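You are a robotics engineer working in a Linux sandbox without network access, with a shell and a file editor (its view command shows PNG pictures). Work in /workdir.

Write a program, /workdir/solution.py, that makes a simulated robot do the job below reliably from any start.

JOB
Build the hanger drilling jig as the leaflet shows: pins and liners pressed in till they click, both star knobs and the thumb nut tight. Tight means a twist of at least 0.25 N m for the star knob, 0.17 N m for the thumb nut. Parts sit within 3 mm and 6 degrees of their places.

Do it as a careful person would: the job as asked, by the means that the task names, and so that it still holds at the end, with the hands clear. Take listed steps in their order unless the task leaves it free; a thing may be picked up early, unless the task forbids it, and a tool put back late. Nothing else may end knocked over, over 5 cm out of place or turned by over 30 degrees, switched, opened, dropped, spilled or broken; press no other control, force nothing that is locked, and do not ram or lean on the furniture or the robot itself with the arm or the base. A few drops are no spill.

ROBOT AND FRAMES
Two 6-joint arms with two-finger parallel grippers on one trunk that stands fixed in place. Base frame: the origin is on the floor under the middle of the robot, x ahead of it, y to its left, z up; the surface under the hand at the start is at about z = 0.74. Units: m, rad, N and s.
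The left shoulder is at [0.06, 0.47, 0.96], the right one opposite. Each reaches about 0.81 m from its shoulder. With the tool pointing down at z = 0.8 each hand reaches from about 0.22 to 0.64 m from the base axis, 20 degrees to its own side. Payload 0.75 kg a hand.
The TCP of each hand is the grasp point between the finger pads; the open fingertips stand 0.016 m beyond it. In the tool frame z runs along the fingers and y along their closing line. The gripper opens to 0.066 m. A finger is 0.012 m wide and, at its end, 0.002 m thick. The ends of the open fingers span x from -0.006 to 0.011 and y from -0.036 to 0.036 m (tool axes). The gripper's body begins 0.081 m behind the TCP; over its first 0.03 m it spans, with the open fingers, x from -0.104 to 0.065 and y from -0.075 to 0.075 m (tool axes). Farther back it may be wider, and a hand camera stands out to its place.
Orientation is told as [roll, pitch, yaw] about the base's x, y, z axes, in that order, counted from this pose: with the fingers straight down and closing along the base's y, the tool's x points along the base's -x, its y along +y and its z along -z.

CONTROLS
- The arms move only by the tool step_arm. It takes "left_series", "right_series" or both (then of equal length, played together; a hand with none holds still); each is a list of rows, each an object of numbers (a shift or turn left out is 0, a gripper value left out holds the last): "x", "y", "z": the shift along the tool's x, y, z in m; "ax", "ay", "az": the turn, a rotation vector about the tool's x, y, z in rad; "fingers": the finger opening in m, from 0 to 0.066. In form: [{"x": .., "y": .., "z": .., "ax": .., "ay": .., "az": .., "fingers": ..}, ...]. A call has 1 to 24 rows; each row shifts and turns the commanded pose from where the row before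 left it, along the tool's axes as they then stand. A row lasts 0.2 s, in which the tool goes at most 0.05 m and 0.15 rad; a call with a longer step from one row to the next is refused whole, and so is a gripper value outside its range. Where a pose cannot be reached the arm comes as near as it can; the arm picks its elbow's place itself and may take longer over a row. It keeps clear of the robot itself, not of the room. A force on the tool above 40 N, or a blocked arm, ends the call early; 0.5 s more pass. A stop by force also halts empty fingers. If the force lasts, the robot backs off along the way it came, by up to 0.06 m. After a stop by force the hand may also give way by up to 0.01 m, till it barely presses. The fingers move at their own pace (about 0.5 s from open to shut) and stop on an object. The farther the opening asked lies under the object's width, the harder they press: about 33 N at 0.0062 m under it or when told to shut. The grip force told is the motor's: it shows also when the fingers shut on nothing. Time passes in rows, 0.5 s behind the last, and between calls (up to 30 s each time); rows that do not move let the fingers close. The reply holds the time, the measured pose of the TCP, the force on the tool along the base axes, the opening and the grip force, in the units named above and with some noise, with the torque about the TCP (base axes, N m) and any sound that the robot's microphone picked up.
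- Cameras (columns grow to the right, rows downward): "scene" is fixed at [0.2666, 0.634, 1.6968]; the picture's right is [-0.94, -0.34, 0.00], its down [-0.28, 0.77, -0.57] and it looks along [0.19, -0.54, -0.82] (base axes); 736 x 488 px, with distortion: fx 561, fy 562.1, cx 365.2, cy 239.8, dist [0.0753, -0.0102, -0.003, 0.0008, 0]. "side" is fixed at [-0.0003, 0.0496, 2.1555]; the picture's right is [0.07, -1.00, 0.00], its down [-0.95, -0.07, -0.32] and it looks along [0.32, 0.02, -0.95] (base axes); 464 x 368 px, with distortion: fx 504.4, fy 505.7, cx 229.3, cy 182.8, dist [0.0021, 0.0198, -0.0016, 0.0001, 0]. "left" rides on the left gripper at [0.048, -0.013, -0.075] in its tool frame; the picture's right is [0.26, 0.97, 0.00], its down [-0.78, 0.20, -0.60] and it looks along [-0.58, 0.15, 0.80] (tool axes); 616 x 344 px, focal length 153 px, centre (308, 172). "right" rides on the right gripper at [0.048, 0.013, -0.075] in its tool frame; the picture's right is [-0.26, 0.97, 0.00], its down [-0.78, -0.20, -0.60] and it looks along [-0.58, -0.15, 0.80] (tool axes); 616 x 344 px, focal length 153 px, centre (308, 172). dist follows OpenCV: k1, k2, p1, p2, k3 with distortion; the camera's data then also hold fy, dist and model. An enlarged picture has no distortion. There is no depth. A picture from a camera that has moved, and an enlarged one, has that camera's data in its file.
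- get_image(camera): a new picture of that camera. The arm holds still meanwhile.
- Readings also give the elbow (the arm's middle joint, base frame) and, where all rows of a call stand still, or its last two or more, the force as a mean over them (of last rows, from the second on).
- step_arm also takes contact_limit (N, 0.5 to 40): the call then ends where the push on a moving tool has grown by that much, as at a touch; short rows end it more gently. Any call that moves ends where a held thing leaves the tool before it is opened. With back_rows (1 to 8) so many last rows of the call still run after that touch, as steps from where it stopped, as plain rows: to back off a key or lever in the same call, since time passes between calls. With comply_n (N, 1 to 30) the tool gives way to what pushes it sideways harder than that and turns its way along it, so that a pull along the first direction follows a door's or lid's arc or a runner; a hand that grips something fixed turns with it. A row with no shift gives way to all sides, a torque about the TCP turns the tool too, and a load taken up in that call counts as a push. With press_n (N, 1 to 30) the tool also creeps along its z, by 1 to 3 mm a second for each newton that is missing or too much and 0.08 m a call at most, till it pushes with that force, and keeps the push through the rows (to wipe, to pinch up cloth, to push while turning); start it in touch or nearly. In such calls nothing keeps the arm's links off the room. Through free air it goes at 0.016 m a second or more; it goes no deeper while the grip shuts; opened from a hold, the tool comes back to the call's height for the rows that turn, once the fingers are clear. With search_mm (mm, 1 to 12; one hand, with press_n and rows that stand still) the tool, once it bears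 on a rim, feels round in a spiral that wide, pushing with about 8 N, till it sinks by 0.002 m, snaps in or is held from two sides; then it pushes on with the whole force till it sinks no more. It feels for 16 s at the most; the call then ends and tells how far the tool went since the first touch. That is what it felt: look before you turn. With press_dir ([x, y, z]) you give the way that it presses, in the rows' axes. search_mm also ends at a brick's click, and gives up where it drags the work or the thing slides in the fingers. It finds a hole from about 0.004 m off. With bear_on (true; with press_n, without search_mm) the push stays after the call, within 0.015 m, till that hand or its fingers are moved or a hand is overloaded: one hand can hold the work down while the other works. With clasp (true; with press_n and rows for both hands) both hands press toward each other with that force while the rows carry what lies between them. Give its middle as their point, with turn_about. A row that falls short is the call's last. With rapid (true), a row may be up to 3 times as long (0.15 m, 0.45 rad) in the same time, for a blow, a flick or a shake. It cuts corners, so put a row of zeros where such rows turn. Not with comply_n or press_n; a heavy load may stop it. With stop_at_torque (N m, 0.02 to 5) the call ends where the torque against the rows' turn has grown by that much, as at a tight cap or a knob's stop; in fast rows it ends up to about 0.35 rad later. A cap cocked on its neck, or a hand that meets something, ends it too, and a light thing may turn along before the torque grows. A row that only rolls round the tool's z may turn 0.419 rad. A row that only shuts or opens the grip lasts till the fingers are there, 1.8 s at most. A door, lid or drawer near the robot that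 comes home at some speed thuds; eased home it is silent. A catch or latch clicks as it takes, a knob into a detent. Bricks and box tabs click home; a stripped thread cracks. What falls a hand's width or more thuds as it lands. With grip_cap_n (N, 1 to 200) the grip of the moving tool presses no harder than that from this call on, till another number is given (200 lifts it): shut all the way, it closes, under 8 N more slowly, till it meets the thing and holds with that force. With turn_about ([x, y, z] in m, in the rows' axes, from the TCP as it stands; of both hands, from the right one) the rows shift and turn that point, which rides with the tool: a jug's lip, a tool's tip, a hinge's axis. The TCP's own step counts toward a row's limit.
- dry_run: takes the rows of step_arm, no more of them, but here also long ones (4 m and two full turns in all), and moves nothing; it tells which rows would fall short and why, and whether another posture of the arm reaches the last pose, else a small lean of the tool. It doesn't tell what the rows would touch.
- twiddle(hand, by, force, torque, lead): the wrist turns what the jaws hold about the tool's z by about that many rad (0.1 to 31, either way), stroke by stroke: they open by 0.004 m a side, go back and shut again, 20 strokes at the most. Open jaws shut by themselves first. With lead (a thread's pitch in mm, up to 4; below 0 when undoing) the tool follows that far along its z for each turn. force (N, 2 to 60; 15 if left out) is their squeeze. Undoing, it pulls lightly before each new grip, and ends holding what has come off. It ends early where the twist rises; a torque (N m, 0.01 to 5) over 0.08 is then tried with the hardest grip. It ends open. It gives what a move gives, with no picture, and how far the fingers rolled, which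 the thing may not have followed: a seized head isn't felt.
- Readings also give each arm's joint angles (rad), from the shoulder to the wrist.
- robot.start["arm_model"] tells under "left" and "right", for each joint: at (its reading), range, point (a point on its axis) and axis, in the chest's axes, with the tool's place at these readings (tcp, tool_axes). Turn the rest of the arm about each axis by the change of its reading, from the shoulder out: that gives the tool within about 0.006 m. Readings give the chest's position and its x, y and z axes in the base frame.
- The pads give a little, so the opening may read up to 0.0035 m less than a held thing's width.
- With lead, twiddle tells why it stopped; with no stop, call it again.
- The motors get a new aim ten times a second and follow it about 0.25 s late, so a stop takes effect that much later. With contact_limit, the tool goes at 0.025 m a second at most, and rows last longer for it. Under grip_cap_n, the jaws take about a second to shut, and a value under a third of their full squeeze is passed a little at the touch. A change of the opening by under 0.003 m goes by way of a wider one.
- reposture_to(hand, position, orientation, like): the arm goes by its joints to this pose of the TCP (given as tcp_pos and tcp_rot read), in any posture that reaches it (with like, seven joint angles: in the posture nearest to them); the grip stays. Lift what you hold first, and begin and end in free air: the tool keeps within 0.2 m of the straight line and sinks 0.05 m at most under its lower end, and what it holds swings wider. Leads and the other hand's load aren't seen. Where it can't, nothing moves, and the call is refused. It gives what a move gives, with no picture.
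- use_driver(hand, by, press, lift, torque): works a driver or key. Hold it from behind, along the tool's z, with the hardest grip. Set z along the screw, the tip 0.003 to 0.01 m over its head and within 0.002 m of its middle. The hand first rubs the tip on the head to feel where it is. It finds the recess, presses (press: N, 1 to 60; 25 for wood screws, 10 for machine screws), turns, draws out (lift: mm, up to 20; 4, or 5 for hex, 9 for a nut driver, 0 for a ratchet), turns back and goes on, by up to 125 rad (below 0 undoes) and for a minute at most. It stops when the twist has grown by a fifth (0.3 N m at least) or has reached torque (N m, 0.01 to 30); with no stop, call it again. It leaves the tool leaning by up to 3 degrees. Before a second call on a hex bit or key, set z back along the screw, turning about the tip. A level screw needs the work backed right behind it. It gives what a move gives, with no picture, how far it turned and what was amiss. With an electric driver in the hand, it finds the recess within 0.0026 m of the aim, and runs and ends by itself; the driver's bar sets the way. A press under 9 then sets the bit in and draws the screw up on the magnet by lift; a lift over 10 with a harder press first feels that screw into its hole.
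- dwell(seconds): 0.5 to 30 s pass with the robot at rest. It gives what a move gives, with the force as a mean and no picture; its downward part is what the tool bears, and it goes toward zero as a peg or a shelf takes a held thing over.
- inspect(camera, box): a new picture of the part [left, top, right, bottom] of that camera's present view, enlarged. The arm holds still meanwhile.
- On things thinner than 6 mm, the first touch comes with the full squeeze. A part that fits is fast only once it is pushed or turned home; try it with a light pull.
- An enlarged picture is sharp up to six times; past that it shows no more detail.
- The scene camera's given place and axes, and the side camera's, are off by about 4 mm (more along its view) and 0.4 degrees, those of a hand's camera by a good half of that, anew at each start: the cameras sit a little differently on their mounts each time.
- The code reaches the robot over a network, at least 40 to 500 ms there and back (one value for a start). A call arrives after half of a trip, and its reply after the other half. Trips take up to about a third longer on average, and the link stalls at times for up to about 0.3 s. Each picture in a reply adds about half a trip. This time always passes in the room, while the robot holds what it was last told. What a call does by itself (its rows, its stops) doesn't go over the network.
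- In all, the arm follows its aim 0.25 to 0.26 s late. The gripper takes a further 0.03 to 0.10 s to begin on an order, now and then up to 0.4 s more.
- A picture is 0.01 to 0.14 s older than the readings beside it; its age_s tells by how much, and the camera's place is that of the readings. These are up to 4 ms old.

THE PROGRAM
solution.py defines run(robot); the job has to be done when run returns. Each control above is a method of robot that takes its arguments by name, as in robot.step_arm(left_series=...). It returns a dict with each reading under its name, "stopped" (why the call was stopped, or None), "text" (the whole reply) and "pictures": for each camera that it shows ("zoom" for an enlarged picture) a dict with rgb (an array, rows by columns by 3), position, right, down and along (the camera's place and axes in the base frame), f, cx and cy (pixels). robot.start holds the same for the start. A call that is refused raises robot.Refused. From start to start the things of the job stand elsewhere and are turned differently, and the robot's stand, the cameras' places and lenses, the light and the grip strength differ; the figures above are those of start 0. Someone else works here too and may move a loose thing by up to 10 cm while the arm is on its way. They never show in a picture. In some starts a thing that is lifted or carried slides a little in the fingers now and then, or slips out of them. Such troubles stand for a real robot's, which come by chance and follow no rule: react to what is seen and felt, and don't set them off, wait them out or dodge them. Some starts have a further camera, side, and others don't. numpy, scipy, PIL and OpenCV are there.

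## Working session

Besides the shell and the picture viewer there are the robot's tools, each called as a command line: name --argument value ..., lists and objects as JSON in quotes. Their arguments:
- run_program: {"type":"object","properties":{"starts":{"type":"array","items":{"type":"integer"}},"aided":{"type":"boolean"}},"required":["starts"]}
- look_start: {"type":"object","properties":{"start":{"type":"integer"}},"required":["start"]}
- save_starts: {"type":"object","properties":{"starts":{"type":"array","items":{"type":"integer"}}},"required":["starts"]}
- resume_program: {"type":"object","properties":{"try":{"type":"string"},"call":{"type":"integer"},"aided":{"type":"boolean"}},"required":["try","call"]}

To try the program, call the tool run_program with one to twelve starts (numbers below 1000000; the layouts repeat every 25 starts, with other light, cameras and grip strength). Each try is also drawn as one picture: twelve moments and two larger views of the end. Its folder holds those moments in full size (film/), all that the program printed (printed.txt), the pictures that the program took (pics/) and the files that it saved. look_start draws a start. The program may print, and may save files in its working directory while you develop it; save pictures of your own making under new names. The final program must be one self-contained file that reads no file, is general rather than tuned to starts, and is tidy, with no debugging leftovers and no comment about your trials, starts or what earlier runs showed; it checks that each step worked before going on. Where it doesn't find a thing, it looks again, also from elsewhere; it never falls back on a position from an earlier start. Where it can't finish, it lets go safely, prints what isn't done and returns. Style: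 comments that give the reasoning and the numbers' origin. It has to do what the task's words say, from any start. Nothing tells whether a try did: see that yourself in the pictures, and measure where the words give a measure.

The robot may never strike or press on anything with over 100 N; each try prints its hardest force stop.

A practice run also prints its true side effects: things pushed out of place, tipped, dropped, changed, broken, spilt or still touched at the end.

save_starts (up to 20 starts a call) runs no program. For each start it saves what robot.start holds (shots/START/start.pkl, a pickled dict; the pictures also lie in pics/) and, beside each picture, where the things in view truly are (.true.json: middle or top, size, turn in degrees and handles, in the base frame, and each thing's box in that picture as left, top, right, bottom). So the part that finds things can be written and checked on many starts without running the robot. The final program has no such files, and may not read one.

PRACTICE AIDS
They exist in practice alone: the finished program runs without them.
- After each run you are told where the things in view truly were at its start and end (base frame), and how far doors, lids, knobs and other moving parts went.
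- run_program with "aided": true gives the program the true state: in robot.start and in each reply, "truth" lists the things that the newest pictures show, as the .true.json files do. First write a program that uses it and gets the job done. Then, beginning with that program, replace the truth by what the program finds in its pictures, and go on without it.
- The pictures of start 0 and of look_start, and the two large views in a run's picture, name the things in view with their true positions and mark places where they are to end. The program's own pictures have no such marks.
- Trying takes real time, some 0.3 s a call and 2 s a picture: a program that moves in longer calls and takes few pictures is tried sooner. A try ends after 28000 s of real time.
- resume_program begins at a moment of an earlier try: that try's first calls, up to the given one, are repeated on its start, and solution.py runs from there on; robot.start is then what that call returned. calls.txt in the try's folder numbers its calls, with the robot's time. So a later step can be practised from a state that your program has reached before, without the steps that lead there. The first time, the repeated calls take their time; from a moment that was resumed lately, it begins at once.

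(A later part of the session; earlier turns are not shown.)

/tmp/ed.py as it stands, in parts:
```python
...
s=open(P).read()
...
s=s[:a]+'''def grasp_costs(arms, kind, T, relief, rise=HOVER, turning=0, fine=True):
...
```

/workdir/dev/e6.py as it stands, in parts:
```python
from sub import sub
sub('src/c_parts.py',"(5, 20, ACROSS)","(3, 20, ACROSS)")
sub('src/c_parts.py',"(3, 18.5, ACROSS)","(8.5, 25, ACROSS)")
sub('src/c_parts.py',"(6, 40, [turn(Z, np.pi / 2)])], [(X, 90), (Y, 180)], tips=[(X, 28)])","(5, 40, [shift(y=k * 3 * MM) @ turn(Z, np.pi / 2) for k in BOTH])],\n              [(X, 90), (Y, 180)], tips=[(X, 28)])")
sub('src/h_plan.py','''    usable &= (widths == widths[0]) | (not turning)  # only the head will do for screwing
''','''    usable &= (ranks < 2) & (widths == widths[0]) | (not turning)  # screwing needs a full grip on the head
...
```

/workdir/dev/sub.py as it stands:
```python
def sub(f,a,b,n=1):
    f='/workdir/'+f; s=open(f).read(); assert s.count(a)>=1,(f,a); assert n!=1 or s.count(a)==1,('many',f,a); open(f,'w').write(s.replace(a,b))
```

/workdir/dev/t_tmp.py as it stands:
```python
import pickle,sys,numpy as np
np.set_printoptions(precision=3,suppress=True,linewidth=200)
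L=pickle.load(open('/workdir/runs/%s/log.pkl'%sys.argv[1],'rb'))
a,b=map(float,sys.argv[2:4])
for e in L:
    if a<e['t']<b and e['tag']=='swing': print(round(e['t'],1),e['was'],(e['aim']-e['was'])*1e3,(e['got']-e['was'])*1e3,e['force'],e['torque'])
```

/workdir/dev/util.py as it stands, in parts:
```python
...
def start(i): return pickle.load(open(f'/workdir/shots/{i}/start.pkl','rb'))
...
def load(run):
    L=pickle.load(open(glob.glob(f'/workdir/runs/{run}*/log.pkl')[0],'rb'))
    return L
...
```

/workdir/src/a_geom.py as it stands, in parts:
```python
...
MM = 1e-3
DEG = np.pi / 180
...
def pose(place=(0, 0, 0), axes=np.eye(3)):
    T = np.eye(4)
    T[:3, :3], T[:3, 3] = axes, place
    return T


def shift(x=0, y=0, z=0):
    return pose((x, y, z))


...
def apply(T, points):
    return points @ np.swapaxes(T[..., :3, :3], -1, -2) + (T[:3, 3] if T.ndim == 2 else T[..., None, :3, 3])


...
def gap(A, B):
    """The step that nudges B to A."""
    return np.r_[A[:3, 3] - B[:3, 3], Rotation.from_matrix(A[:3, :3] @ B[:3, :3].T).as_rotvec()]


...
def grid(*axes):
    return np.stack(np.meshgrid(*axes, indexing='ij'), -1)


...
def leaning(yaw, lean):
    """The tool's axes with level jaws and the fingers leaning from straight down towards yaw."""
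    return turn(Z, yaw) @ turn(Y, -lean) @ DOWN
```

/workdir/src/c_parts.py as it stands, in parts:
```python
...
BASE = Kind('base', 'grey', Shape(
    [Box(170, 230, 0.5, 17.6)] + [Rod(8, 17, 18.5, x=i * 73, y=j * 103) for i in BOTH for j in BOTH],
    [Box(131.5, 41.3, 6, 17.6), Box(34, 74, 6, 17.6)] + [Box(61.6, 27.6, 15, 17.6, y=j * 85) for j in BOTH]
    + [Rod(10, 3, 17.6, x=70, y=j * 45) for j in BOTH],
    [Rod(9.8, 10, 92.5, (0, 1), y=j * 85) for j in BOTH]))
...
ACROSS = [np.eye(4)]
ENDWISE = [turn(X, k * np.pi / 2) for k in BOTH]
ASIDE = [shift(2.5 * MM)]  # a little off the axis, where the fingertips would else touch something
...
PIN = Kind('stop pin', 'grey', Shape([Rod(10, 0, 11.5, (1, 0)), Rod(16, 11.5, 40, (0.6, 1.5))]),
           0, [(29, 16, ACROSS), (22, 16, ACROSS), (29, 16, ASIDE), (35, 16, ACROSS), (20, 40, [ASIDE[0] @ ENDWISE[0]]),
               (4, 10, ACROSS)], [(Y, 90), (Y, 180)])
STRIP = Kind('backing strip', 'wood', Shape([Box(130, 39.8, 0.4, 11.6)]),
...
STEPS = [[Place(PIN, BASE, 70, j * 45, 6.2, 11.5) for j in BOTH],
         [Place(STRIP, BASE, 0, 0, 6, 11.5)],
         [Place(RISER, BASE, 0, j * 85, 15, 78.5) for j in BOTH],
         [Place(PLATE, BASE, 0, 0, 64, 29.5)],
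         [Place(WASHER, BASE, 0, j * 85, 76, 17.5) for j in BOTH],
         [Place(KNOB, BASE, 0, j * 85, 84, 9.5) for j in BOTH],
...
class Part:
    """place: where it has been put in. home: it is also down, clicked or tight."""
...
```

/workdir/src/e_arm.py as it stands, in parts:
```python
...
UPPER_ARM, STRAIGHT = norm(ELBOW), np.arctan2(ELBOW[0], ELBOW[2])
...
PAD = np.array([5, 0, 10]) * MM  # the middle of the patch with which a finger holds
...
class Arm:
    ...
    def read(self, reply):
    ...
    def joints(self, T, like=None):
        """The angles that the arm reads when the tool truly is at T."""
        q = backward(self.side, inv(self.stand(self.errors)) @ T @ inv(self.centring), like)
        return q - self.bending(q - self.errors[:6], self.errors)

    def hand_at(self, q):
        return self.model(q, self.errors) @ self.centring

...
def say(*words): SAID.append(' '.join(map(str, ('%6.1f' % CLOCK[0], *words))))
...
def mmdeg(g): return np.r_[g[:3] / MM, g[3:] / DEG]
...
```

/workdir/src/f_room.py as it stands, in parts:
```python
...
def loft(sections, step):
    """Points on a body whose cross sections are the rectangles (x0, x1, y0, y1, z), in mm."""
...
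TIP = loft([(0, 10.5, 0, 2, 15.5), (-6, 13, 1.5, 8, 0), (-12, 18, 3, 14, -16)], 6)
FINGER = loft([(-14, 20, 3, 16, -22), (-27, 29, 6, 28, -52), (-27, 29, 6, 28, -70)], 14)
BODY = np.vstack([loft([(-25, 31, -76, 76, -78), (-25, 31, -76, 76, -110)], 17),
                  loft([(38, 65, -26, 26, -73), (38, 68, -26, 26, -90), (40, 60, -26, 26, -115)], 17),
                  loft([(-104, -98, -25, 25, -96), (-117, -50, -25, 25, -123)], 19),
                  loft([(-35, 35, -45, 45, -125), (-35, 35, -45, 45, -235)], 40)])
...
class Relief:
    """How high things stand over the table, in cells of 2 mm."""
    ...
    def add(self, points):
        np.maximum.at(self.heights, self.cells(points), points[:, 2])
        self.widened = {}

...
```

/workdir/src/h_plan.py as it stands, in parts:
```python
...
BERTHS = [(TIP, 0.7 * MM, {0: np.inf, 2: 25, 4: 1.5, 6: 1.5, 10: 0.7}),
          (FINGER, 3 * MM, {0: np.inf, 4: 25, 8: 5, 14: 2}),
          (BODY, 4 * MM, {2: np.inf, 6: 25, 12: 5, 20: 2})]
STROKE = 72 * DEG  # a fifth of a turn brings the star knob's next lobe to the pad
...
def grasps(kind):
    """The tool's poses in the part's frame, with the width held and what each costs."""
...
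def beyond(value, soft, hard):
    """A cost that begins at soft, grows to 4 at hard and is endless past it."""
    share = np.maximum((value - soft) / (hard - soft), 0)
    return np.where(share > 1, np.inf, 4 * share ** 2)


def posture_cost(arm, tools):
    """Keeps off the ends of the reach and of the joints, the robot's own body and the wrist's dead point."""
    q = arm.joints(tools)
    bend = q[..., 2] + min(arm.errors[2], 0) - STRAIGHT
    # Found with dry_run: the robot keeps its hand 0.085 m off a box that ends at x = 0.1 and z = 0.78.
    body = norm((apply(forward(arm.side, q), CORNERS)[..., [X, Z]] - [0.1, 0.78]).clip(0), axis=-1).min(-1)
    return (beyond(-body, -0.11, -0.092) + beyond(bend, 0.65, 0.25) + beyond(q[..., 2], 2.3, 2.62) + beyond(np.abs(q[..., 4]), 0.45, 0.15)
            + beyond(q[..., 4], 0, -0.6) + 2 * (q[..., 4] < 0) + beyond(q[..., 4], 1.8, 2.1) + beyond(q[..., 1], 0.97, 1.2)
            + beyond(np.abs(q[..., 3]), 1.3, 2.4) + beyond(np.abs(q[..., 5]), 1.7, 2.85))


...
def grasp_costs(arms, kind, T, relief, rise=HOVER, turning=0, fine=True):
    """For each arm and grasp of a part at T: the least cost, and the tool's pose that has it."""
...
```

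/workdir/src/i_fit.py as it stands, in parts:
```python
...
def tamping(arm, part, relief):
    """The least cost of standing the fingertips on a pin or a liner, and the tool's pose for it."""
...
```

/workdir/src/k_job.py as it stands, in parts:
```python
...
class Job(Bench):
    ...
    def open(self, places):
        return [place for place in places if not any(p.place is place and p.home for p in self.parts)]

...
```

```bash
cd /workdir/runs; grep "MOVE\|MISHAP\| pick " 040_start303/say.txt | cut -c1-150 | head -90
```

```text
 254.8 MOVE bushing left cost 9.9 [386. -69. 740.]
 273.6 pick bushing left lean 40 q [ 0.8  1.   0.9 -0.3  0.6  0.6] seen [-0.1 -0.1  0.2 -0.1 -0.  -0.8] 0.76
 290.0 MOVE stop pin left cost 39.4 
 304.8 pick stop pin left lean -30 q [0.6 0.6 1.5 0.7 0.8 1.7] seen [ 0.1 -0.1  0.1 -0.   0.1  0.3] 0.81
 319.4 MISHAP the stop pin sits badly in the fingers
 358.3 MOVE stop pin left cost 39.9 
 372.0 pick stop pin left lean -30 q [ 1.   0.9  1.  -0.1  1.6 -0.4] seen [-0.3  0.5  0.1  0.1  0.   0.2] 0.64
 397.3 MOVE stop pin right cost 94.9 
 406.6 pick stop pin right lean 60 q [ 0.2  0.7  1.6  1.2  1.2 -2.3] seen [ 0.4 -0.3 -0.1 -0.  -0.  -0. ] 0.71
 422.1 MISHAP the stop pin sits badly in the fingers
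 460.4 MOVE stop pin right cost 95.1 
 480.4 pick stop pin right lean 60 q [ 1.3  0.9  1.3 -1.3  1.1  2.1] seen [-0.8  0.6  0.1  0.  -0.  -0. ] 0.72
 511.7 MISHAP the right arm was stopped (stopped in row 10 (right hand): the force on the tool passed its limit at 42 N (the readings are from after t
 554.1 MOVE stop pin right cost 98.8 
 574.1 pick stop pin right lean -50 q [ 1.2  1.   1.  -0.8  0.5 -2.1] seen [-0.6  0.6  0.1  0.1 -0.  -0.3] 0.63
 609.1 MISHAP the stop pin sits badly in the fingers
 652.2 MOVE stop pin right cost 105.8 [ 357. -176.  748.]
 676.1 pick stop pin right lean -5 q [ 0.7  0.6  1.6 -0.   1.1 -0.3] seen [-0.4 -0.1 -0.1 -0.   0.  -0.1] 0.56
 683.8 MISHAP the stop pin slipped out
 718.9 MOVE stop pin right cost 101.9 
 744.2 pick stop pin right lean -30 q [0.7 0.4 2.1 1.1 0.2 1.8] seen [ 0.4  0.8  0.1  0.  -0.  -1.5] 0.49
 886.9 MISHAP the stop pin would not go in
 927.3 MOVE stop pin right cost 101.9 
 950.0 pick stop pin right lean 60 q [ 1.2  1.   1.1 -1.5  0.4  1.7] seen [-1.3  0.5  0.6  0.1  0.1 -0.1] 0.65
 966.8 MISHAP the right arm was stopped (stopped in row 10 (right hand): the force on the tool passed its limit at 48 N (the readings are from after t
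1010.5 MOVE stop pin right cost 95.1 
1028.0 pick stop pin right lean -30 q [ 1.1  0.7  1.5 -0.5  1.3 -0.8] seen [-0.3  0.6 -0.  -0.  -0.   0.3] 0.60
1165.4 MISHAP the stop pin would not go in
1204.8 MOVE stop pin right cost 100.0 
1222.6 pick stop pin right lean 60 q [ 1.2  1.   1.1 -1.5  0.4  1.7] seen [-1.1  0.4  0.6  0.1  0.1 -0.3] 0.65
1314.4 MISHAP the stop pin sits badly in the fingers
1355.5 MOVE stop pin right cost 89.0 
1368.3 pick stop pin right lean -30 q [ 1.1  0.7  1.5 -0.5  1.3 -0.8] seen [-0.4  0.3 -0.3 -0.  -0.   0.5] 0.60
1508.3 MISHAP the stop pin would not go in
1545.9 MOVE stop pin right cost 99.7 
1564.0 pick stop pin right lean -50 q [ 1.2  0.7  1.6 -1.4  0.7 -1.2] seen [-0.7  0.8  0.1  0.   0.   0.1] 0.67
1682.7 MISHAP the stop pin would not go in
1723.5 MOVE stop pin right cost 102.0 
1744.8 pick stop pin right lean 60 q [ 1.2  0.7  1.7 -0.9  1.5  2.5] seen [-0.7  1.3 -0.5 -0.   0.   0.6] 0.73
1882.7 MISHAP the stop pin would not go in
1920.7 MOVE stop pin right cost 103.4 
1942.2 pick stop pin right lean -50 q [ 1.2  0.7  1.6 -1.4  0.7 -1.2] seen [-0.4  1.3  0.2  0.   0.   0.1] 0.66
2072.0 MISHAP the stop pin would not go in
2113.9 MOVE stop pin right cost 101.7 
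2131.3 pick stop pin right lean -45 q [ 1.1  0.8  1.2 -0.5  1.7 -0.7] seen [-0.4  0.3  0.  -0.   0.  -0.1] 0.76
2137.9 MISHAP the stop pin sits badly in the fingers
2173.4 MOVE stop pin right cost 102.4 
2192.6 pick stop pin right lean -50 q [ 1.1  0.7  1.7 -0.7  1.4 -0.7] seen [-0.7  1.2  0.  -0.  -0.  -0.1] 0.72
2312.8 MISHAP the stop pin would not go in
2355.1 MOVE stop pin right cost 103.4 
2374.4 pick stop pin right lean 60 q [ 1.2  0.7  1.6 -0.8  1.6  2.5] seen [-0.8  0.9 -0.2 -0.  -0.   0.5] 0.71
2509.3 MISHAP the stop pin would not go in
2545.5 MOVE stop pin right cost 104.7 
2564.6 pick stop pin right lean 60 q [ 1.3  0.9  1.3 -1.3  1.1  2.1] seen [-0.7  0.6 -0.1  0.  -0.  -0.2] 0.74
2699.0 MISHAP the stop pin would not go in
2736.0 MOVE stop pin right cost 107.6 [ 356. -108.  740.]
2751.7 pick stop pin right lean -15 q [0.9 0.9 1.  0.3 1.2 1.7] seen [-0.3 -0.  -0.  -0.1  0.   0.1] 0.79
2767.2 MOVE stop pin right cost 95.5 
2776.2 pick stop pin right lean 60 q [ 0.5  0.9  1.2  0.9  1.6 -2.3] seen [-0.9 -0.5 -0.2  0.1  0.  -0.2] 0.69
2932.7 MISHAP the stop pin would not go in
2972.1 MOVE stop pin right cost 98.5 
2991.3 pick stop pin right lean -50 q [ 1.2  1.   1.  -0.8  0.5 -2.1] seen [-0.5  0.5 -0.   0.  -0.   0.1] 0.58
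3121.5 MISHAP the stop pin would not go in
3164.7 MOVE stop pin right cost 94.5 
3179.7 pick stop pin right lean -50 q [0.3 0.7 1.7 1.1 1.1 1. ] seen [ 0.2 -0.  -0.1 -0.   0.1 -0.2] 0.69
3301.3 MISHAP the stop pin would not go in
3338.8 MOVE stop pin right cost 105.2 [ 356. -108.  740.]
3355.8 pick stop pin right lean 5 q [ 0.9  0.6  1.5 -0.1  1.1  1.6] seen [-0.3  0.2 -0.1 -0.  -0.   0.1] 0.64
3369.0 MOVE stop pin right cost 102.2 
3377.7 pick stop pin right lean 60 q [ 1.2  0.9  1.2 -0.9  1.6  2.3] seen [-1.3  0.2 -0.2  0.  -0.  -0.6] 0.75
3512.5 MISHAP the stop pin would not go in
3553.1 MOVE stop pin right cost 105.4 [ 356. -108.  740.]
3568.0 pick stop pin right lean -15 q [ 0.8  0.9  0.9 -0.3  1.4 -1.2] seen [ 0.2  0.2 -0.   0.   0.   0.5] 0.63
```

View /workdir/runs/040_start303/film.png

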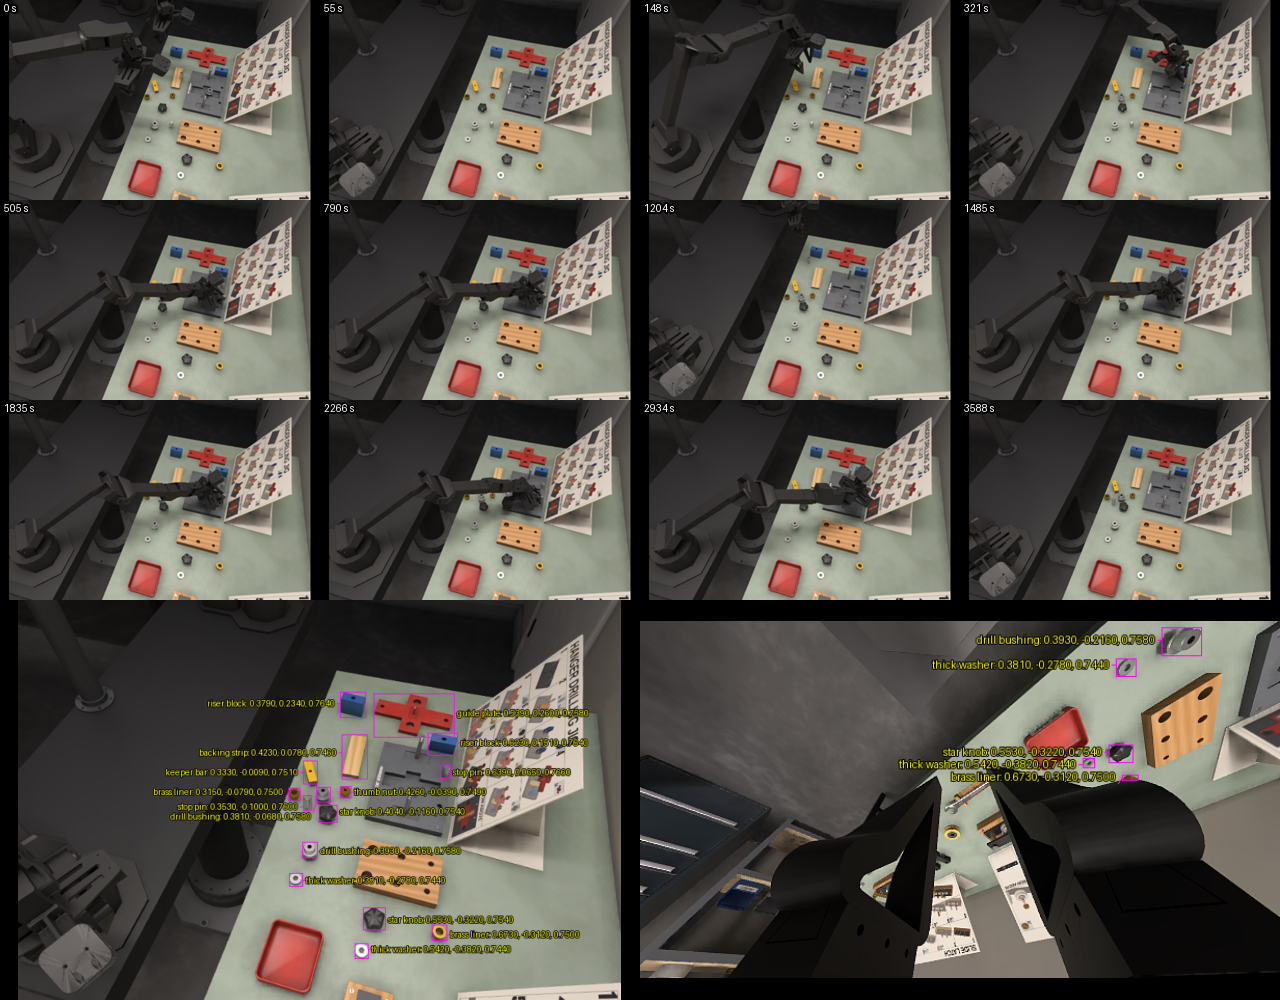

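```bash
cd /workdir/runs; awk '$1>372 && $1<400' 040_start303/say.txt | cut -c1-170; awk '$1>1028 && $1<1100' 040_start303/say.txt | cut -c1-170;  awk '$1>1564 && $1<1620' 040_start303/say.txt | cut -c1-170; cd ../dev; python3 t_tmp.py 040_start303 1040 1060; python3 t_tmp.py 040_start303 1575 1590; cat t_why.py
```

```text
 377.1   gripped 14.4 29.1 off [ 0.2 -1.4 -0.2 -0.3 -0.1  0.2]
 378.4   place cost 41.3
 383.9   centring [-0.6 -0.7 -0.7]
 383.9   held [-0.1 -0.   0.1  0.   0.3  0. ] 0.81 112 or [-0.  -0.1  0.1  0.1  0.3 -0. ] 0.81 opening 14.6
 383.9   holder [ 0.3 -0.   0.3  0.  -0.   0.1] 0.79 132
 390.4     peck [0. 0.] from [ 0.9 -0.6 16.7] [ 2.6 -0.4  7.1 -0.2 -0.4  0. ] F [-17.   13.    6.2] M [ 0.3 -0.6 -0.5] w 14.7
 391.7     down [ 4.3 -1.1  5.1 -0.3 -1.1  0.1] F [-4.6  4.1  6.7] M [ 0.  -2.2 -0.7] w 14.7
 392.8     F9 [ 1.5  0.1  2.8 -0.6  0.   0.5] F [ 6.2 -5.3 10.9] M [ 1.2 -2.6  0.1]
 393.9    >> None ['heard: snap']
 393.9     F13 [-0.9  1.4 -1.8 -0.5  1.   0.8] F [ 3.5 -3.8 13.5] M [ 0.3 -2.9 -0.1]
 397.3   holder [ 0.7 -0.6  0.  -0.  -0.  -0.1] 0.85 149
 397.3   CHECK [-0.  -0.1 -0.3 -0.3 -0.7  0. ] 0.52 151
 397.3    truth [0.639, 0.065, 0.766] 83.0 3
 397.3 MOVE stop pin right cost 94.9 
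1033.5   gripped 14.7 29.2 off [-0.4  0.6  0.4  0.1  0.  -0.1]
1034.8   place cost 43.1
1040.5   held [ 1.5 -0.4  0.1  0.1 -0.3 -0.4] 0.65 150 or [ 1.5 -0.4  0.   0.2 -0.4 -0.8] 0.66 opening 14.7
1040.5   holder [0. 0. 0. 0. 0. 0.] 0.00 0
1047.5     peck [0. 0.] from [ 3.8  0.7 24.1] [ 7.   4.1 24.2  1.1 -1.7 -0.1] F [-5.6 -5.2 14.5] M [-3.3  7.7 -0.5] w 14.7
1053.8     peck [0. 0.] from [ 3.   1.  23.4] [ 7.   4.8 24.4  1.2 -1.8  0.1] F [-6.9 -6.6 15.5] M [-3.7  7.5 -0.5] w 14.7
1060.0     peck [0. 0.] from [ 2.7  1.5 23.4] [ 7.1  4.8 24.4  1.4 -1.4 -0.1] F [-3.2 -3.9 13. ] M [-3.1  6.4  0.1] w 14.7
1065.5     rubbed [ 6.2  3.8 22.7  0.8 -0.6 -0.2] F [-8.  -7.5 16.5] M [-4.4  8.9  0.4] w 14.7
1068.0     after [ 6.8  5.9 24.5  1.6 -1.6  0.1] F [5.9 6.5 6.6] M [-7.2 10.4 -3.6] w 14.7
1068.8   place cost 43.1
1072.0   centring [1.  1.  0.8]
1072.0   held [-0.   0.2 -0.  -0.1  0.2  0.2] 0.70 151 or [-0.   0.2 -0.  -0.1  0.5  0.3] 0.70 opening 14.7
1072.0   holder [0. 0. 0. 0. 0. 0.] 0.00 0
1078.9     peck [0. 0.] from [ 2.9  2.8 24.5] [ 6.2  5.6 25.2  1.2 -1.7  0.2] F [-3.9 -4.5 15.1] M [-4.3  7.1 -0.3] w 14.7
1084.5     rubbed [ 5.9  3.8 23.1  0.8 -0.7 -0.3] F [-5.6 -6.3 15.6] M [-4.5  8.5 -0.9] w 14.7
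1086.9     after [ 7.   5.  24.9  1.5 -1.5 -0.2] F [3.9 4.  8.4] M [-5.9 10.5 -2.4] w 14.7
1088.0   place cost 43.1
1091.2   centring [1.  0.8 0.8]
1091.2   held [ 0.4  0.1  0.2 -0.1 -0.1  0.1] 0.67 150 or [ 0.4  0.1  0.1 -0.1  0.1  0.2] 0.67 opening 14.6
1091.2   holder [0. 0. 0. 0. 0. 0.] 0.00 0
1098.3     peck [0. 0.] from [ 2.3  2.4 23.5] [ 6.5  5.1 24.2  1.3 -1.4 -0.2] F [-5.9 -6.  13.6] M [-2.5  7.2  1.2] w 14.6
1568.2   gripped 14.7 29.3 off [ 1.3  1.2  0.3  0.4  0.2 -0.1]
1569.6   place cost 42.8
1574.7   centring [0.7 0.6 0.9]
1574.7   held [ 0.7  0.2 -0.4 -0.2 -0.3 -0.4] 0.72 103 or [ 1.   0.3 -0.7 -0.3 -0.1 -0.5] 0.74 opening 14.7
1574.7   holder [ 0.5  0.2  0.1 -0.  -0.   0. ] 0.73 82
1581.0     peck [0. 0.] from [ 0.8 -1.5 14.6] [ 4.8  1.5 14.7  0.8 -1.1 -0.2] F [-10.2  -9.9   8.1] M [-2.   4.1  0.5] w 14.7
1585.5     peck [0.  0.2] from [ 0.5 -0.6 14. ] [ 4.2  2.3 14.4  0.6 -0.9  0.1] F [ -9.2 -11.1   8.6] M [-2.6  3.7  0. ] w 14.7
1589.7     peck [-0.2  0.5] from [ 0.  -0.2 14.3] [ 4.6  3.5 14.   0.8 -1.  -0.2] F [ -9.6 -10.3   8.2] M [-2.8  4.   0.3] w 14.7
1595.3     rubbed [ 2.7 -0.5 12.5  0.3  0.5 -0.3] F [-10.   -9.4  11.2] M [-2.5  5.7  0.1] w 14.7
1596.7     after [ 5.1  1.7 14.2  0.9 -0.9 -0.3] F [6.9 4.4 6.9] M [-3.6  5.7  0.2] w 14.7
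1597.5   place cost 42.7
1601.4   centring [0.6 0.9 1.2]
1601.4   held [ 0.2  0.1 -0.3  0.   0.1  0. ] 0.70 103 or [ 0.3  0.1 -0.5 -0.   0.1 -0. ] 0.70 opening 14.7
1601.4   holder [ 0.3  0.1  0.1 -0.  -0.  -0. ] 0.77 73
1607.7     peck [-0.5  0.8] from [ 0.6 -0.4 14.6] [ 3.9  3.  14.7  0.8 -1.  -0.1] F [ -9.8 -10.    7.8] M [-2.5  3.9  0.2] w 14.7
1613.1     rubbed [ 3.7 -0.7 13.2  0.   0.1 -0.3] F [-8.9 -7.3 10.3] M [-2.9  6.6  0.2] w 14.7
1614.8     after [ 5.5  1.3 14.3  0.7 -1.  -0.4] F [7.6 5.4 6.8] M [-3.8  6.3  0.4] w 14.7
1615.6   place cost 42.8
1619.5   centring [0.9 1.2 1.2]
1619.5   held [ 0.1 -0.1 -0.1  0.   0.   0.1] 0.71 105 or [ 0.1 -0.1 -0.2  0.1  0.1  0.1] 0.71 opening 14.7
1619.5   holder [ 0.5  0.1  0.2  0.  -0.  -0.1] 0.76 74
1043.4 [ 0.69   1.104  0.924 -1.169  0.196  1.226] [ 6.537 -1.816  8.18  -1.016 -3.076  5.918] [-0.533 -0.698  1.038  1.283 -1.629 -0.963] [3.5 2.3 5.8] [-0.4   0.82 -0.04]
1044.2 [ 0.69   1.104  0.925 -1.168  0.194  1.225] [ 8.604  2.455 11.6   -5.003  0.998  9.993] [  0.047   1.597  -0.071 -46.861  -3.053  46.848] [4.4 3.3 6.6] [-0.55  0.78 -0.18]
1045.1 [ 0.69   1.105  0.925 -1.215  0.191  1.272] [ 10.068   3.632  16.166  47.979   7.552 -49.522] [  0.222  -3.993   4.298  33.499   1.641 -34.709] [4.3 4.4 8.1] [-0.53  0.85 -0.14]
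1049.5 [ 0.692  1.101  0.93  -1.166  0.198  1.22 ] [ 5.016  1.438  2.577 -6.55  -7.782 14.397] [ -0.201  -0.773   3.053 -23.919  -3.987  31.104] [-1.5 -2.1  9.2] [-0.3   0.39 -0.02]
1050.3 [ 0.692  1.1    0.933 -1.19   0.194  1.251] [  5.826   7.447   0.174  23.368   0.355 -28.707] [-0.082 -0.049  0.339 -1.111 -1.613 -4.917] [-3.  -2.3 11.4] [-0.2   0.63  0.01]
1051.2 [ 0.692  1.1    0.933 -1.191  0.193  1.246] [  6.557  12.757  -0.08   35.379   5.007 -32.681] [ -0.048   0.934  -3.003  19.059   2.469 -15.723] [-5.8 -5.9 16.2] [-0.4   0.92  0.11]
1055.8 [ 0.693  1.101  0.93  -1.183  0.2    1.238] [ -0.106   1.243   2.08   15.947  -9.35  -15.585] [-0.682 -0.713  2.001 -9.42  -5.129  7.782] [-1.5 -1.7  9.2] [-0.29  0.51 -0.15]
1056.7 [ 0.692  1.1    0.932 -1.192  0.195  1.246] [  4.67    7.065   1.006  36.71   -0.708 -32.047] [ -0.459   0.126  -0.916  14.4     0.929 -12.142] [-2.4 -4.  12.6] [-0.39  0.9  -0.06]
1057.6 [ 0.692  1.101  0.931 -1.178  0.196  1.234] [  5.694  11.985   3.306  26.455  -3.031 -22.514] [-1.019  0.071  0.305  4.161 -6.268 -3.453] [-2.6 -2.6 12.7] [-0.39  0.69 -0.01]
1577.6 [ 0.687  1.13   0.807 -0.36   0.398 -2.713] [  7.969  -3.134 -31.43    1.746   6.453 -11.647] [  0.873  10.79  -21.774   1.887  16.767  -9.565] [-11.7 -12.7   4.9] [0.05 0.07 0.04]
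1578.5 [ 0.688  1.14   0.785 -0.359  0.414 -2.722] [  8.644 -46.544  10.344  -2.972 -16.314   9.788] [  0.707  -4.162  10.927  -6.062 -10.469   9.837] [17.2 13.9 -7.1] [-0.19  0.18  0.02]
1579.3 [ 0.688  1.136  0.796 -0.365  0.404 -2.713] [  9.132 -43.021   0.01    7.813  -3.447 -11.919] [ 0.094 -3.158  5.115  3.758 -2.964 -7.134] [15.8 13.5 -6.4] [-0.08  0.23 -0.07]
1582.9 [ 0.689  1.131  0.804 -0.365  0.403 -2.711] [  6.178  -3.487 -30.654   8.544   1.047 -13.848] [  0.663   6.911 -11.893  -3.624   3.522  -4.201] [-12.  -12.3   4. ] [-0.05  0.11  0.05]
1583.8 [ 0.69   1.138  0.792 -0.369  0.407 -2.715] [  6.272 -43.027   1.239  16.804  -7.63  -10.952] [ 0.533 -0.888  1.73   8.653 -0.176 -6.228] [14.3 11.6 -7. ] [-0.02  0.07  0.01]
1587.2 [ 0.689  1.146  0.777 -0.346  0.415 -2.736] [  6.364 -51.106  16.927 -18.322 -15.966  25.281] [  1.487  -6.636  11.824 -15.675  -4.748  20.854] [16.2 14.3 -6.5] [-0.21  0.13  0.03]
1588.0 [ 0.691  1.139  0.789 -0.361  0.41  -2.715] [  5.315 -46.148   8.54    1.045 -14.056  -3.941] [-0.657 -3.549  7.267  6.045 -5.176 -6.813] [17.  12.8 -6.7] [-0.09  0.24 -0.06]
from off import *
def why(job,p,top=6):
    kind=p.kind; relief=job.relief(p); G,widths,ranks=grasps(kind)
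    tw=kind.fine_twins
    T=(p.T@tw[:,None]@G); ok=(np.abs(T[...,2,1])<.45)&(T[...,2,2]<-.25); t,g=np.nonzero(ok); T=T[ok]
    print(kind.name,np.rint(p.middle*1e3),p.T[:3,2])
    for arm in job.arms:
        pc=posture_cost(arm,T); i=np.flatnonzero(np.isfinite(pc))
        if not len(i): print('  ',arm.name,'no posture'); continue
        TT=T[i]; side=TT[:,None,:3,1]*(widths[g[i],None,None]+SLACK)/2; cl=[]
        for pts,m in ((TIP,.7),(FINGER,3),(BODY,4)):
            at=apply(TT,pts) if pts is BODY else np.hstack([apply(TT,pts*[1,s,1])+s*side for s in BOTH])
            cl.append(sum((relief.headroom(at,b)>=m*MM)*2 for b in range(0,16,2))-2)
        cl=np.array(cl).T; q=arm.joints(TT)
        for j in np.argsort(-(cl-[2,4,6]).min(1)+.01*pc[i])[:top]:
            z=TT[j,:3,2]; print('  ',arm.name,len(i),'clear',cl[j],'lean %.0f yaw %.0f'%(np.degrees(np.arccos(-z[2])),np.degrees(np.arctan2(z[1],z[0]))),'tilt %.2f'%TT[j,2,1],'q1 %.2f'%q[j,1],'rank',ranks[g[i[j]]],'posture %.1f'%pc[i[j]],'bend %.2f'%(q[j,2]-STRAIGHT),'q4 %.2f'%q[j,4])
if __name__=='__main__':
  for k in map(int,sys.argv[1:]):
    job,d=bench(k); print('==',k)
    for p in job.parts:
        if grasp_costs(job.arms,p.kind,p.T,job.relief(p))[0].min()>12: why(job,p)
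```

```bash
cd /workdir/dev; export OMP_NUM_THREADS=1; cat > t_st.py <<'E'
from replay import *
run='040_start303'
L=pickle.load(open('/workdir/runs/%s/log.pkl'%run,'rb')); S=[e for e in L if e['tag']=='survey']
r=types.SimpleNamespace(start=start(0)); r.start.setdefault('stopped',None); r.start.setdefault('text','')
arm=Arm(r,'right'); arm.errors=S[1]['errors']; print('errors',arm.errors[:6]*1e3, mmdeg(arm.errors[6:12])); B=S[0]['base']; print(mmdeg(gap(B,np.eye(4))))
stud=apply(B,np.array([0,-.085,.0935]))
import re
P=[(float(l.split()[0]),[float(x) for x in re.findall(r'\[([^\]]*)\]',l)[2-1].split()],[float(x) for x in re.findall(r'\[([^\]]*)\]',l)[2].split()]) for l in open('/workdir/runs/%s/say.txt'%run) if ' peck ' in l]
last=None
for t,above,end in P:
    e=[e for e in L if e['tag']=='swing' and e['t']<t][-1]
    if e['arm']!='right': continue
    T=shift(z=(end[2]-above[2])*MM)@arm.hand_at(e['got']); p=apply(inv(T),stud)*1e3; z=T[:3,2]
    if last is None or norm(p-last)>4: print('%.0f'%t,'z',end[2],'stud in tool',p,'lean %.0f yaw %.0f'%(np.degrees(np.arccos(-z[2])),np.degrees(np.arctan2(z[1],z[0]))),'up in tool',T[2,:3].round(2).tolist(),'q',e['got'].round(2).tolist())
    last=p
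E
python3 t_st.py
```

```text
errors [ -9.37   5.77  -5.06  17.   -45.5    9.3 ] [-4.65 -3.69 -0.47  0.02 -0.14 -0.02]
[575.67  16.38 740.     0.     0.    -0.1 ]
498 z 25.1 stud in tool [ 18.7    5.93 -79.09] lean 61 yaw 30 up in tool [-0.87, 0.01, -0.49] q [0.69, 1.1, 0.93, -1.24, 0.19, 1.3]
589 z 13.8 stud in tool [-17.07   0.03 -76.52] lean 51 yaw 30 up in tool [0.77, 0.0, -0.64] q [0.69, 1.12, 0.82, -0.37, 0.39, -2.72]
768 z 25.8 stud in tool [ 18.44  -0.18 -78.55] lean 61 yaw 30 up in tool [-0.87, 0.0, -0.49] q [0.69, 1.1, 0.93, -1.2, 0.19, 1.26]
1246 z 28.4 stud in tool [ 19.09  35.11 -71.67] lean 61 yaw 55 up in tool [-0.88, -0.01, -0.48] q [0.56, 1.14, 0.83, 1.2, 0.42, -1.41]
1389 z 24.2 stud in tool [ 18.03   2.05 -78.34] lean 61 yaw 30 up in tool [-0.87, 0.01, -0.49] q [0.69, 1.1, 0.94, -1.21, 0.19, 1.27]
1581 z 14.7 stud in tool [-18.32  -1.27 -77.65] lean 50 yaw 30 up in tool [0.77, -0.01, -0.64] q [0.69, 1.13, 0.8, -0.36, 0.4, -2.72]
1675 z 15.8 stud in tool [-38.99   1.45 -64.3 ] lean 52 yaw 30 up in tool [0.78, -0.01, -0.62] q [0.69, 1.09, 0.81, -0.36, 0.41, -2.72]
1764 z 26.7 stud in tool [ 18.63   3.64 -79.25] lean 61 yaw 30 up in tool [-0.87, 0.0, -0.49] q [0.69, 1.1, 0.93, -1.23, 0.19, 1.28]
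1962 z 16.1 stud in tool [-18.01  -0.67 -77.54] lean 51 yaw 30 up in tool [0.77, -0.01, -0.63] q [0.69, 1.13, 0.81, -0.38, 0.39, -2.7]
2250 z 16.4 stud in tool [-37.87   0.89 -63.22] lean 52 yaw 30 up in tool [0.78, -0.01, -0.62] q [0.69, 1.09, 0.82, -0.36, 0.41, -2.72]
2268 z 16.6 stud in tool [-18.5    0.75 -75.37] lean 50 yaw 30 up in tool [0.77, 0.0, -0.64] q [0.69, 1.13, 0.81, -0.39, 0.4, -2.69]
2393 z 20.7 stud in tool [ 17.94   3.28 -78.03] lean 60 yaw 30 up in tool [-0.87, -0.01, -0.49] q [0.69, 1.1, 0.94, -1.2, 0.2, 1.24]
2805 z 28.9 stud in tool [ 18.74  35.25 -72.92] lean 62 yaw 54 up in tool [-0.88, -0.01, -0.47] q [0.56, 1.14, 0.83, 1.22, 0.41, -1.43]
3008 z 18.1 stud in tool [-18.1   -2.43 -77.88] lean 51 yaw 30 up in tool [0.77, -0.01, -0.63] q [0.69, 1.13, 0.81, -0.37, 0.39, -2.7]
3223 z 15.5 stud in tool [-38.82   0.12 -64.95] lean 52 yaw 30 up in tool [0.79, -0.01, -0.62] q [0.69, 1.09, 0.81, -0.36, 0.41, -2.71]
3241 z 16.7 stud in tool [-18.18   0.11 -75.44] lean 50 yaw 30 up in tool [0.77, -0.0, -0.64] q [0.69, 1.13, 0.81, -0.37, 0.4, -2.71]
3398 z 21.4 stud in tool [ 18.45   3.69 -77.76] lean 60 yaw 30 up in tool [-0.87, -0.0, -0.49] q [0.69, 1.1, 0.94, -1.17, 0.19, 1.21]
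```

```bash
cd /workdir/dev; export OMP_NUM_THREADS=1; cat > t_st2.py <<'E'
from replay import *
run='040_start303'
L=pickle.load(open('/workdir/runs/%s/log.pkl'%run,'rb')); S=[e for e in L if e['tag']=='survey']
r=types.SimpleNamespace(start=start(0)); r.start.setdefault('stopped',None); r.start.setdefault('text','')
arm=Arm(r,'right'); arm.errors=S[1]['errors']; B=S[0]['base']; print(len(BODY),len(FINGER),len(TIP))
stud=apply(B,np.array([[4*np.cos(a),-85+4*np.sin(a),93.5-z] for a in np.arange(0,6.28,.5) for z in (0,10,20,30)])*MM)
def box(p,lo,hi): 
    d=np.maximum(np.array(lo)-p,p-np.array(hi)); return np.where((d<0).all(-1),d.max(-1),norm(d.clip(0),axis=-1)).min()
def clear(T,w):
    p=apply(inv(T),stud)*1e3; p[:,1]=np.abs(p[:,1])
    return [round(float(box(p,*b)),1) for b in (((-25,-76,-110),(31,76,-80)),((38,-26,-115),(65,26,-73)),((-27,w/2+6,-80),(29,w/2+28,-52)))]
goal=B@STEPS[0][0].T
for h in (35,38):
  for up in (0,5,8):
    R=[]
    for lean in range(-65,66,1):
      if abs(lean)<30: continue
      for yaw in range(0,90,3):
        T=shift(z=(up+h)*MM)@pose(goal[:3,3])@leaning((yaw+180*(lean<0))*DEG,lean*DEG)@shift(*-PAD)
        q=arm.joints(np.array([T,shift(z=(15-up)*MM)@T]))
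        if q[:,1].max()>1.2 or q[:,2].min()<STRAIGHT+.25 or abs(q[0,4])<.15 or abs(q[0,5])>2.85: continue
        low=apply(T,BODY)[:,2].min()
        if low<.768: continue
        R.append((min(clear(T,16)),clear(T,16),lean,yaw,q[0].round(2).tolist(),round(low,3)))
    R.sort(key=lambda r:-r[0])
    print(h,up); [print('   ',r[1:]) for r in R[:2]+[r for r in R if r[2]<0][:2]]
E
python3 t_st2.py; grep -h "^ *[0-9.]* misfit" ../runs/040*/say.txt | head -3; python3 - <<'E'
import pickle,glob,numpy as np
for f in sorted(glob.glob('/workdir/runs/040*/log.pkl')+glob.glob('/workdir/runs/037*/log.pkl')):
    S=[e for e in pickle.load(open(f,'rb')) if e['tag']=='survey']; print(f[14:26],[np.round(s['errors'][1:3]*1e3) for s in S])
E
```

```text
239 72 76
35 0
    ([-1.9, 16.3, -2.9], 57, 57, [0.55, 1.2, 0.76, 1.01, 0.49, -1.25], np.float64(0.776))
    ([-1.8, 17.0, -2.9], 58, 57, [0.55, 1.2, 0.77, 1.08, 0.48, -1.31], np.float64(0.774))
    ([-6.7, 42.6, -6.0], -49, 42, [0.63, 1.16, 0.79, 0.23, 0.4, 2.83], np.float64(0.768))
    ([-5.7, 43.5, -6.8], -48, 45, [0.62, 1.17, 0.75, 0.32, 0.46, 2.71], np.float64(0.771))
35 5
    ([1.0, 15.4, -2.9], 55, 57, [0.56, 1.2, 0.72, 0.87, 0.52, -1.11], np.float64(0.785))
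    ([0.9, 15.4, -2.9], 56, 57, [0.55, 1.19, 0.74, 0.93, 0.5, -1.17], np.float64(0.783))
    ([-3.2, 53.7, 6.3], -45, 27, [0.7, 1.2, 0.64, -0.32, 0.59, -2.74], np.float64(0.784))
    ([-3.2, 53.7, 9.5], -45, 30, [0.69, 1.19, 0.67, -0.24, 0.56, -2.85], np.float64(0.784))
35 8
    ([4.2, 19.8, 0.9], 59, 60, [0.54, 1.2, 0.75, 1.11, 0.54, -1.37], np.float64(0.781))
    ([4.2, 20.0, 0.9], 60, 60, [0.53, 1.2, 0.77, 1.17, 0.53, -1.43], np.float64(0.779))
    ([-1.1, 55.8, 6.3], -45, 27, [0.7, 1.19, 0.65, -0.31, 0.59, -2.74], np.float64(0.787))
    ([-1.4, 54.1, 2.1], -46, 24, [0.71, 1.2, 0.65, -0.41, 0.59, -2.6], np.float64(0.784))
38 0
    ([-0.2, 15.3, -2.9], 56, 57, [0.55, 1.2, 0.74, 0.94, 0.5, -1.18], np.float64(0.781))
    ([-0.2, 15.7, -2.9], 57, 57, [0.55, 1.19, 0.76, 1.0, 0.49, -1.24], np.float64(0.779))
    ([-4.7, 52.3, 9.5], -45, 30, [0.69, 1.19, 0.66, -0.24, 0.56, -2.85], np.float64(0.782))
    ([-5.0, 50.7, 6.3], -46, 27, [0.7, 1.19, 0.68, -0.35, 0.55, -2.71], np.float64(0.779))
38 5
    ([4.2, 19.8, 0.9], 59, 60, [0.54, 1.2, 0.75, 1.11, 0.54, -1.37], np.float64(0.781))
    ([4.2, 20.0, 0.9], 60, 60, [0.53, 1.2, 0.77, 1.17, 0.53, -1.43], np.float64(0.779))
    ([-1.1, 55.8, 6.3], -45, 27, [0.7, 1.19, 0.65, -0.31, 0.59, -2.74], np.float64(0.787))
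    ([-1.4, 54.1, 2.1], -46, 24, [0.71, 1.2, 0.65, -0.41, 0.59, -2.6], np.float64(0.784))
38 8
    ([1.2, 57.9, 6.3], -45, 27, [0.7, 1.19, 0.65, -0.31, 0.6, -2.74], np.float64(0.79))
    ([5.9, 19.7, 0.9], 57, 60, [0.54, 1.2, 0.72, 0.98, 0.56, -1.24], np.float64(0.787))
    ([1.2, 57.9, 6.3], -45, 27, [0.7, 1.19, 0.65, -0.31, 0.6, -2.74], np.float64(0.79))
    ([0.7, 56.3, 2.1], -46, 24, [0.71, 1.19, 0.65, -0.41, 0.6, -2.61], np.float64(0.787))
  36.8 misfit 0.58 8
  85.5 misfit 0.49 8
  34.2 misfit 0.42 8
037_start250 [array([ 1., -1.]), array([-2., -4.])]
037_start254 [array([-2.,  8.]), array([4., 6.])]
037_start255 [array([ 0., -8.]), array([-0.,  6.])]
037_start258 [array([ 5., -4.]), array([ 9., -6.])]
037_start261 [array([-2., -7.]), array([ 1., -2.])]
037_start262 [array([-2., -1.]), array([-4.,  2.])]
040_start303 [array([8., 0.]), array([ 6., -5.])]
040_start313 [array([2., 5.]), array([0., 1.])]
040_start314 [array([3., 8.]), array([-0.,  1.])]
040_start315 [array([-3., -5.]), array([-4., -4.])]
040_start316 [array([-1.,  3.]), array([ 6., -7.])]
040_start317 [array([-1., -4.]), array([ 0., -0.])]
```

```bash
cd /workdir; cat > /tmp/e2.py <<'E'
import sys; sys.path.insert(0,'/workdir/dev')
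from sub import sub
sub('src/f_room.py','''BODY = np.vstack([loft([(-25, 31, -76, 76, -78), (-25, 31, -76, 76, -110)], 17),
''','''BODY = np.vstack([loft([(-25, 31, -76, 76, -80), (-25, 31, -76, 76, -110)], 17),
                  grid(np.linspace(-25, 31, 8), np.linspace(-76, 76, 20), [-80]).reshape(-1, 3) * MM,  # fine enough for a stud
''')
sub('src/h_plan.py','''          (FINGER, 3 * MM, {0: np.inf, 4: 25, 8: 5, 14: 2}),
          (BODY, 4 * MM, {2: np.inf, 6: 25, 12: 5, 20: 2})]''','''          (FINGER, 3 * MM, {0: np.inf, 2: 8, 4: 17, 8: 5, 14: 2}),
          (BODY, 4 * MM, {0: np.inf, 2: 15, 4: 15, 6: 10, 12: 5, 20: 2})]''')
sub('src/h_plan.py','beyond(q[..., 1], 0.97, 1.2)','beyond(q[..., 1], 0.97, 1.21)')
sub('src/c_parts.py','''(35, 16, ACROSS), (20, 40, [ASIDE[0] @ ENDWISE[0]]),
               (4, 10, ACROSS)]''','''(35, 16, ACROSS), (38, 16, ACROSS),
               (20, 40, [ASIDE[0] @ ENDWISE[0]]), (4, 10, ACROSS)]''')
E
python3 /tmp/e2.py; cd dev; export OMP_NUM_THREADS=1; cat > t_st3.py <<'E'
from replay import *
exec(open('t_st2.py').read().split('goal=')[0].split('import *')[1])
arms=[Arm(r,'left'),arm]; arms[0].errors=S[0]['errors']; B0=B
for dx,dy in ((0,0),(4,0),(0,4),(-4,0),(0,-4)):
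    B=shift(dx*MM,dy*MM)@B0; rel=Relief(); rel.add(apply(B,BASE.skin))
    stud=apply(B,np.array([[4*np.cos(a),-85+4*np.sin(a),93.5-z] for a in np.arange(0,6.28,.5) for z in (0,10,20,30)])*MM)
    for j in (0,1)[:1+(dx==dy==0)]:
      goal=B@STEPS[0][j].T
      for up in (0,3,5):
        c,T=grasp_costs(arms,PIN,shift(z=up*MM)@goal,rel,(19.5-up)*MM); a,g=np.unravel_index(c.argmin(),c.shape); t=T[a,g]; z=t[:3,2]
        print(dx,dy,j,up,'cost %.1f'%c.min(),np.isfinite(c).sum(),*((arms[a].name,PIN.grips[grasps(PIN)[2][g]][0],'lean %.0f yaw %.0f'%(np.degrees(np.arccos(-z[2])),np.degrees(np.arctan2(z[1],z[0]))),clear(shift(z=-up*MM)@t,15),arms[a].joints(t).round(2).tolist()) if np.isfinite(c.min()) else ()))
      c,t=tamping(arms[1-j],Part(PIN,goal),rel); z=t[:3,2]; print('   tamp %.1f'%c,'lean %.0f yaw %.0f'%(np.degrees(np.arccos(-z[2])),np.degrees(np.arctan2(z[1],z[0]))),clear(t,3))
E
python3 t_st3.py
```

```text
399 72 76
0 0 0 0 cost inf 0
0 0 0 3 cost 21.8 3 left 38 lean 60 yaw -35 [32.1, 67.9, 34.2] [0.72, 1.21, 0.74, -0.6, 0.15, 0.71]
0 0 0 5 cost 21.2 8 left 35 lean 60 yaw -35 [30.6, 68.2, 33.9] [0.72, 1.21, 0.74, -0.6, 0.15, 0.72]
   tamp inf lean 40 yaw 180 [113.8, 97.6, 91.2]
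0 0 1 0 cost 10.5 52 left 35 lean 35 yaw -25 [79.4, 123.1, 108.9] [0.63, 1.1, 0.78, -0.12, 0.65, -2.82]
0 0 1 3 cost 10.5 56 left 35 lean 35 yaw -25 [79.4, 123.1, 108.9] [0.63, 1.09, 0.78, -0.12, 0.65, -2.83]
0 0 1 5 cost 8.5 66 left 29 lean 35 yaw -25 [76.9, 121.5, 108.4] [0.63, 1.1, 0.78, -0.12, 0.64, -2.82]
   tamp 11.0 lean 40 yaw -60 [130.1, 141.6, 136.1]
4 0 0 0 cost inf 0
4 0 0 3 cost 89.8 1 right 38 lean 65 yaw 55 [-0.5, 20.1, -5.0] [0.55, 1.18, 0.87, 1.57, 0.42, -1.78]
4 0 0 5 cost 49.9 5 left 38 lean 70 yaw -40 [43.5, 78.2, 40.7] [0.69, 1.21, 0.86, 0.12, -0.17, -0.06]
   tamp inf lean 40 yaw 180 [113.8, 97.6, 91.2]
0 4 0 0 cost 47.1 1 left 38 lean 65 yaw -50 [53.2, 89.1, 48.7] [0.63, 1.2, 0.82, 1.71, 0.18, -1.74]
0 4 0 3 cost 45.1 4 left 38 lean 60 yaw -30 [26.7, 61.1, 30.2] [0.74, 1.21, 0.74, -0.87, 0.23, 1.04]
0 4 0 5 cost 12.3 10 left 38 lean 55 yaw -40 [35.6, 73.2, 37.6] [0.69, 1.21, 0.68, 0.05, 0.26, 0.02]
   tamp inf lean 40 yaw 180 [113.8, 97.6, 91.2]
-4 0 0 0 cost 45.6 3 left 38 lean 60 yaw -50 [49.8, 87.5, 46.7] [0.64, 1.21, 0.75, 1.01, 0.2, -1.04]
-4 0 0 3 cost 14.4 8 left 38 lean 55 yaw -40 [35.6, 73.2, 37.6] [0.7, 1.21, 0.69, 0.02, 0.26, 0.05]
-4 0 0 5 cost 12.2 13 left 38 lean 55 yaw -40 [35.6, 73.2, 37.6] [0.7, 1.2, 0.69, 0.02, 0.26, 0.05]
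   tamp 86.1 lean 45 yaw 45 [6.1, 3.2, 0.3]
0 -4 0 0 cost inf 0
0 -4 0 3 cost 74.3 2 right 38 lean 50 yaw 55 [-0.6, 10.7, -5.0] [0.57, 1.2, 0.66, 0.61, 0.58, -0.83]
0 -4 0 5 cost 49.8 7 left 38 lean 70 yaw -40 [43.5, 78.2, 40.7] [0.7, 1.21, 0.86, 0.18, -0.18, -0.11]
   tamp 86.6 lean 45 yaw 45 [6.1, 3.2, 0.3]
```

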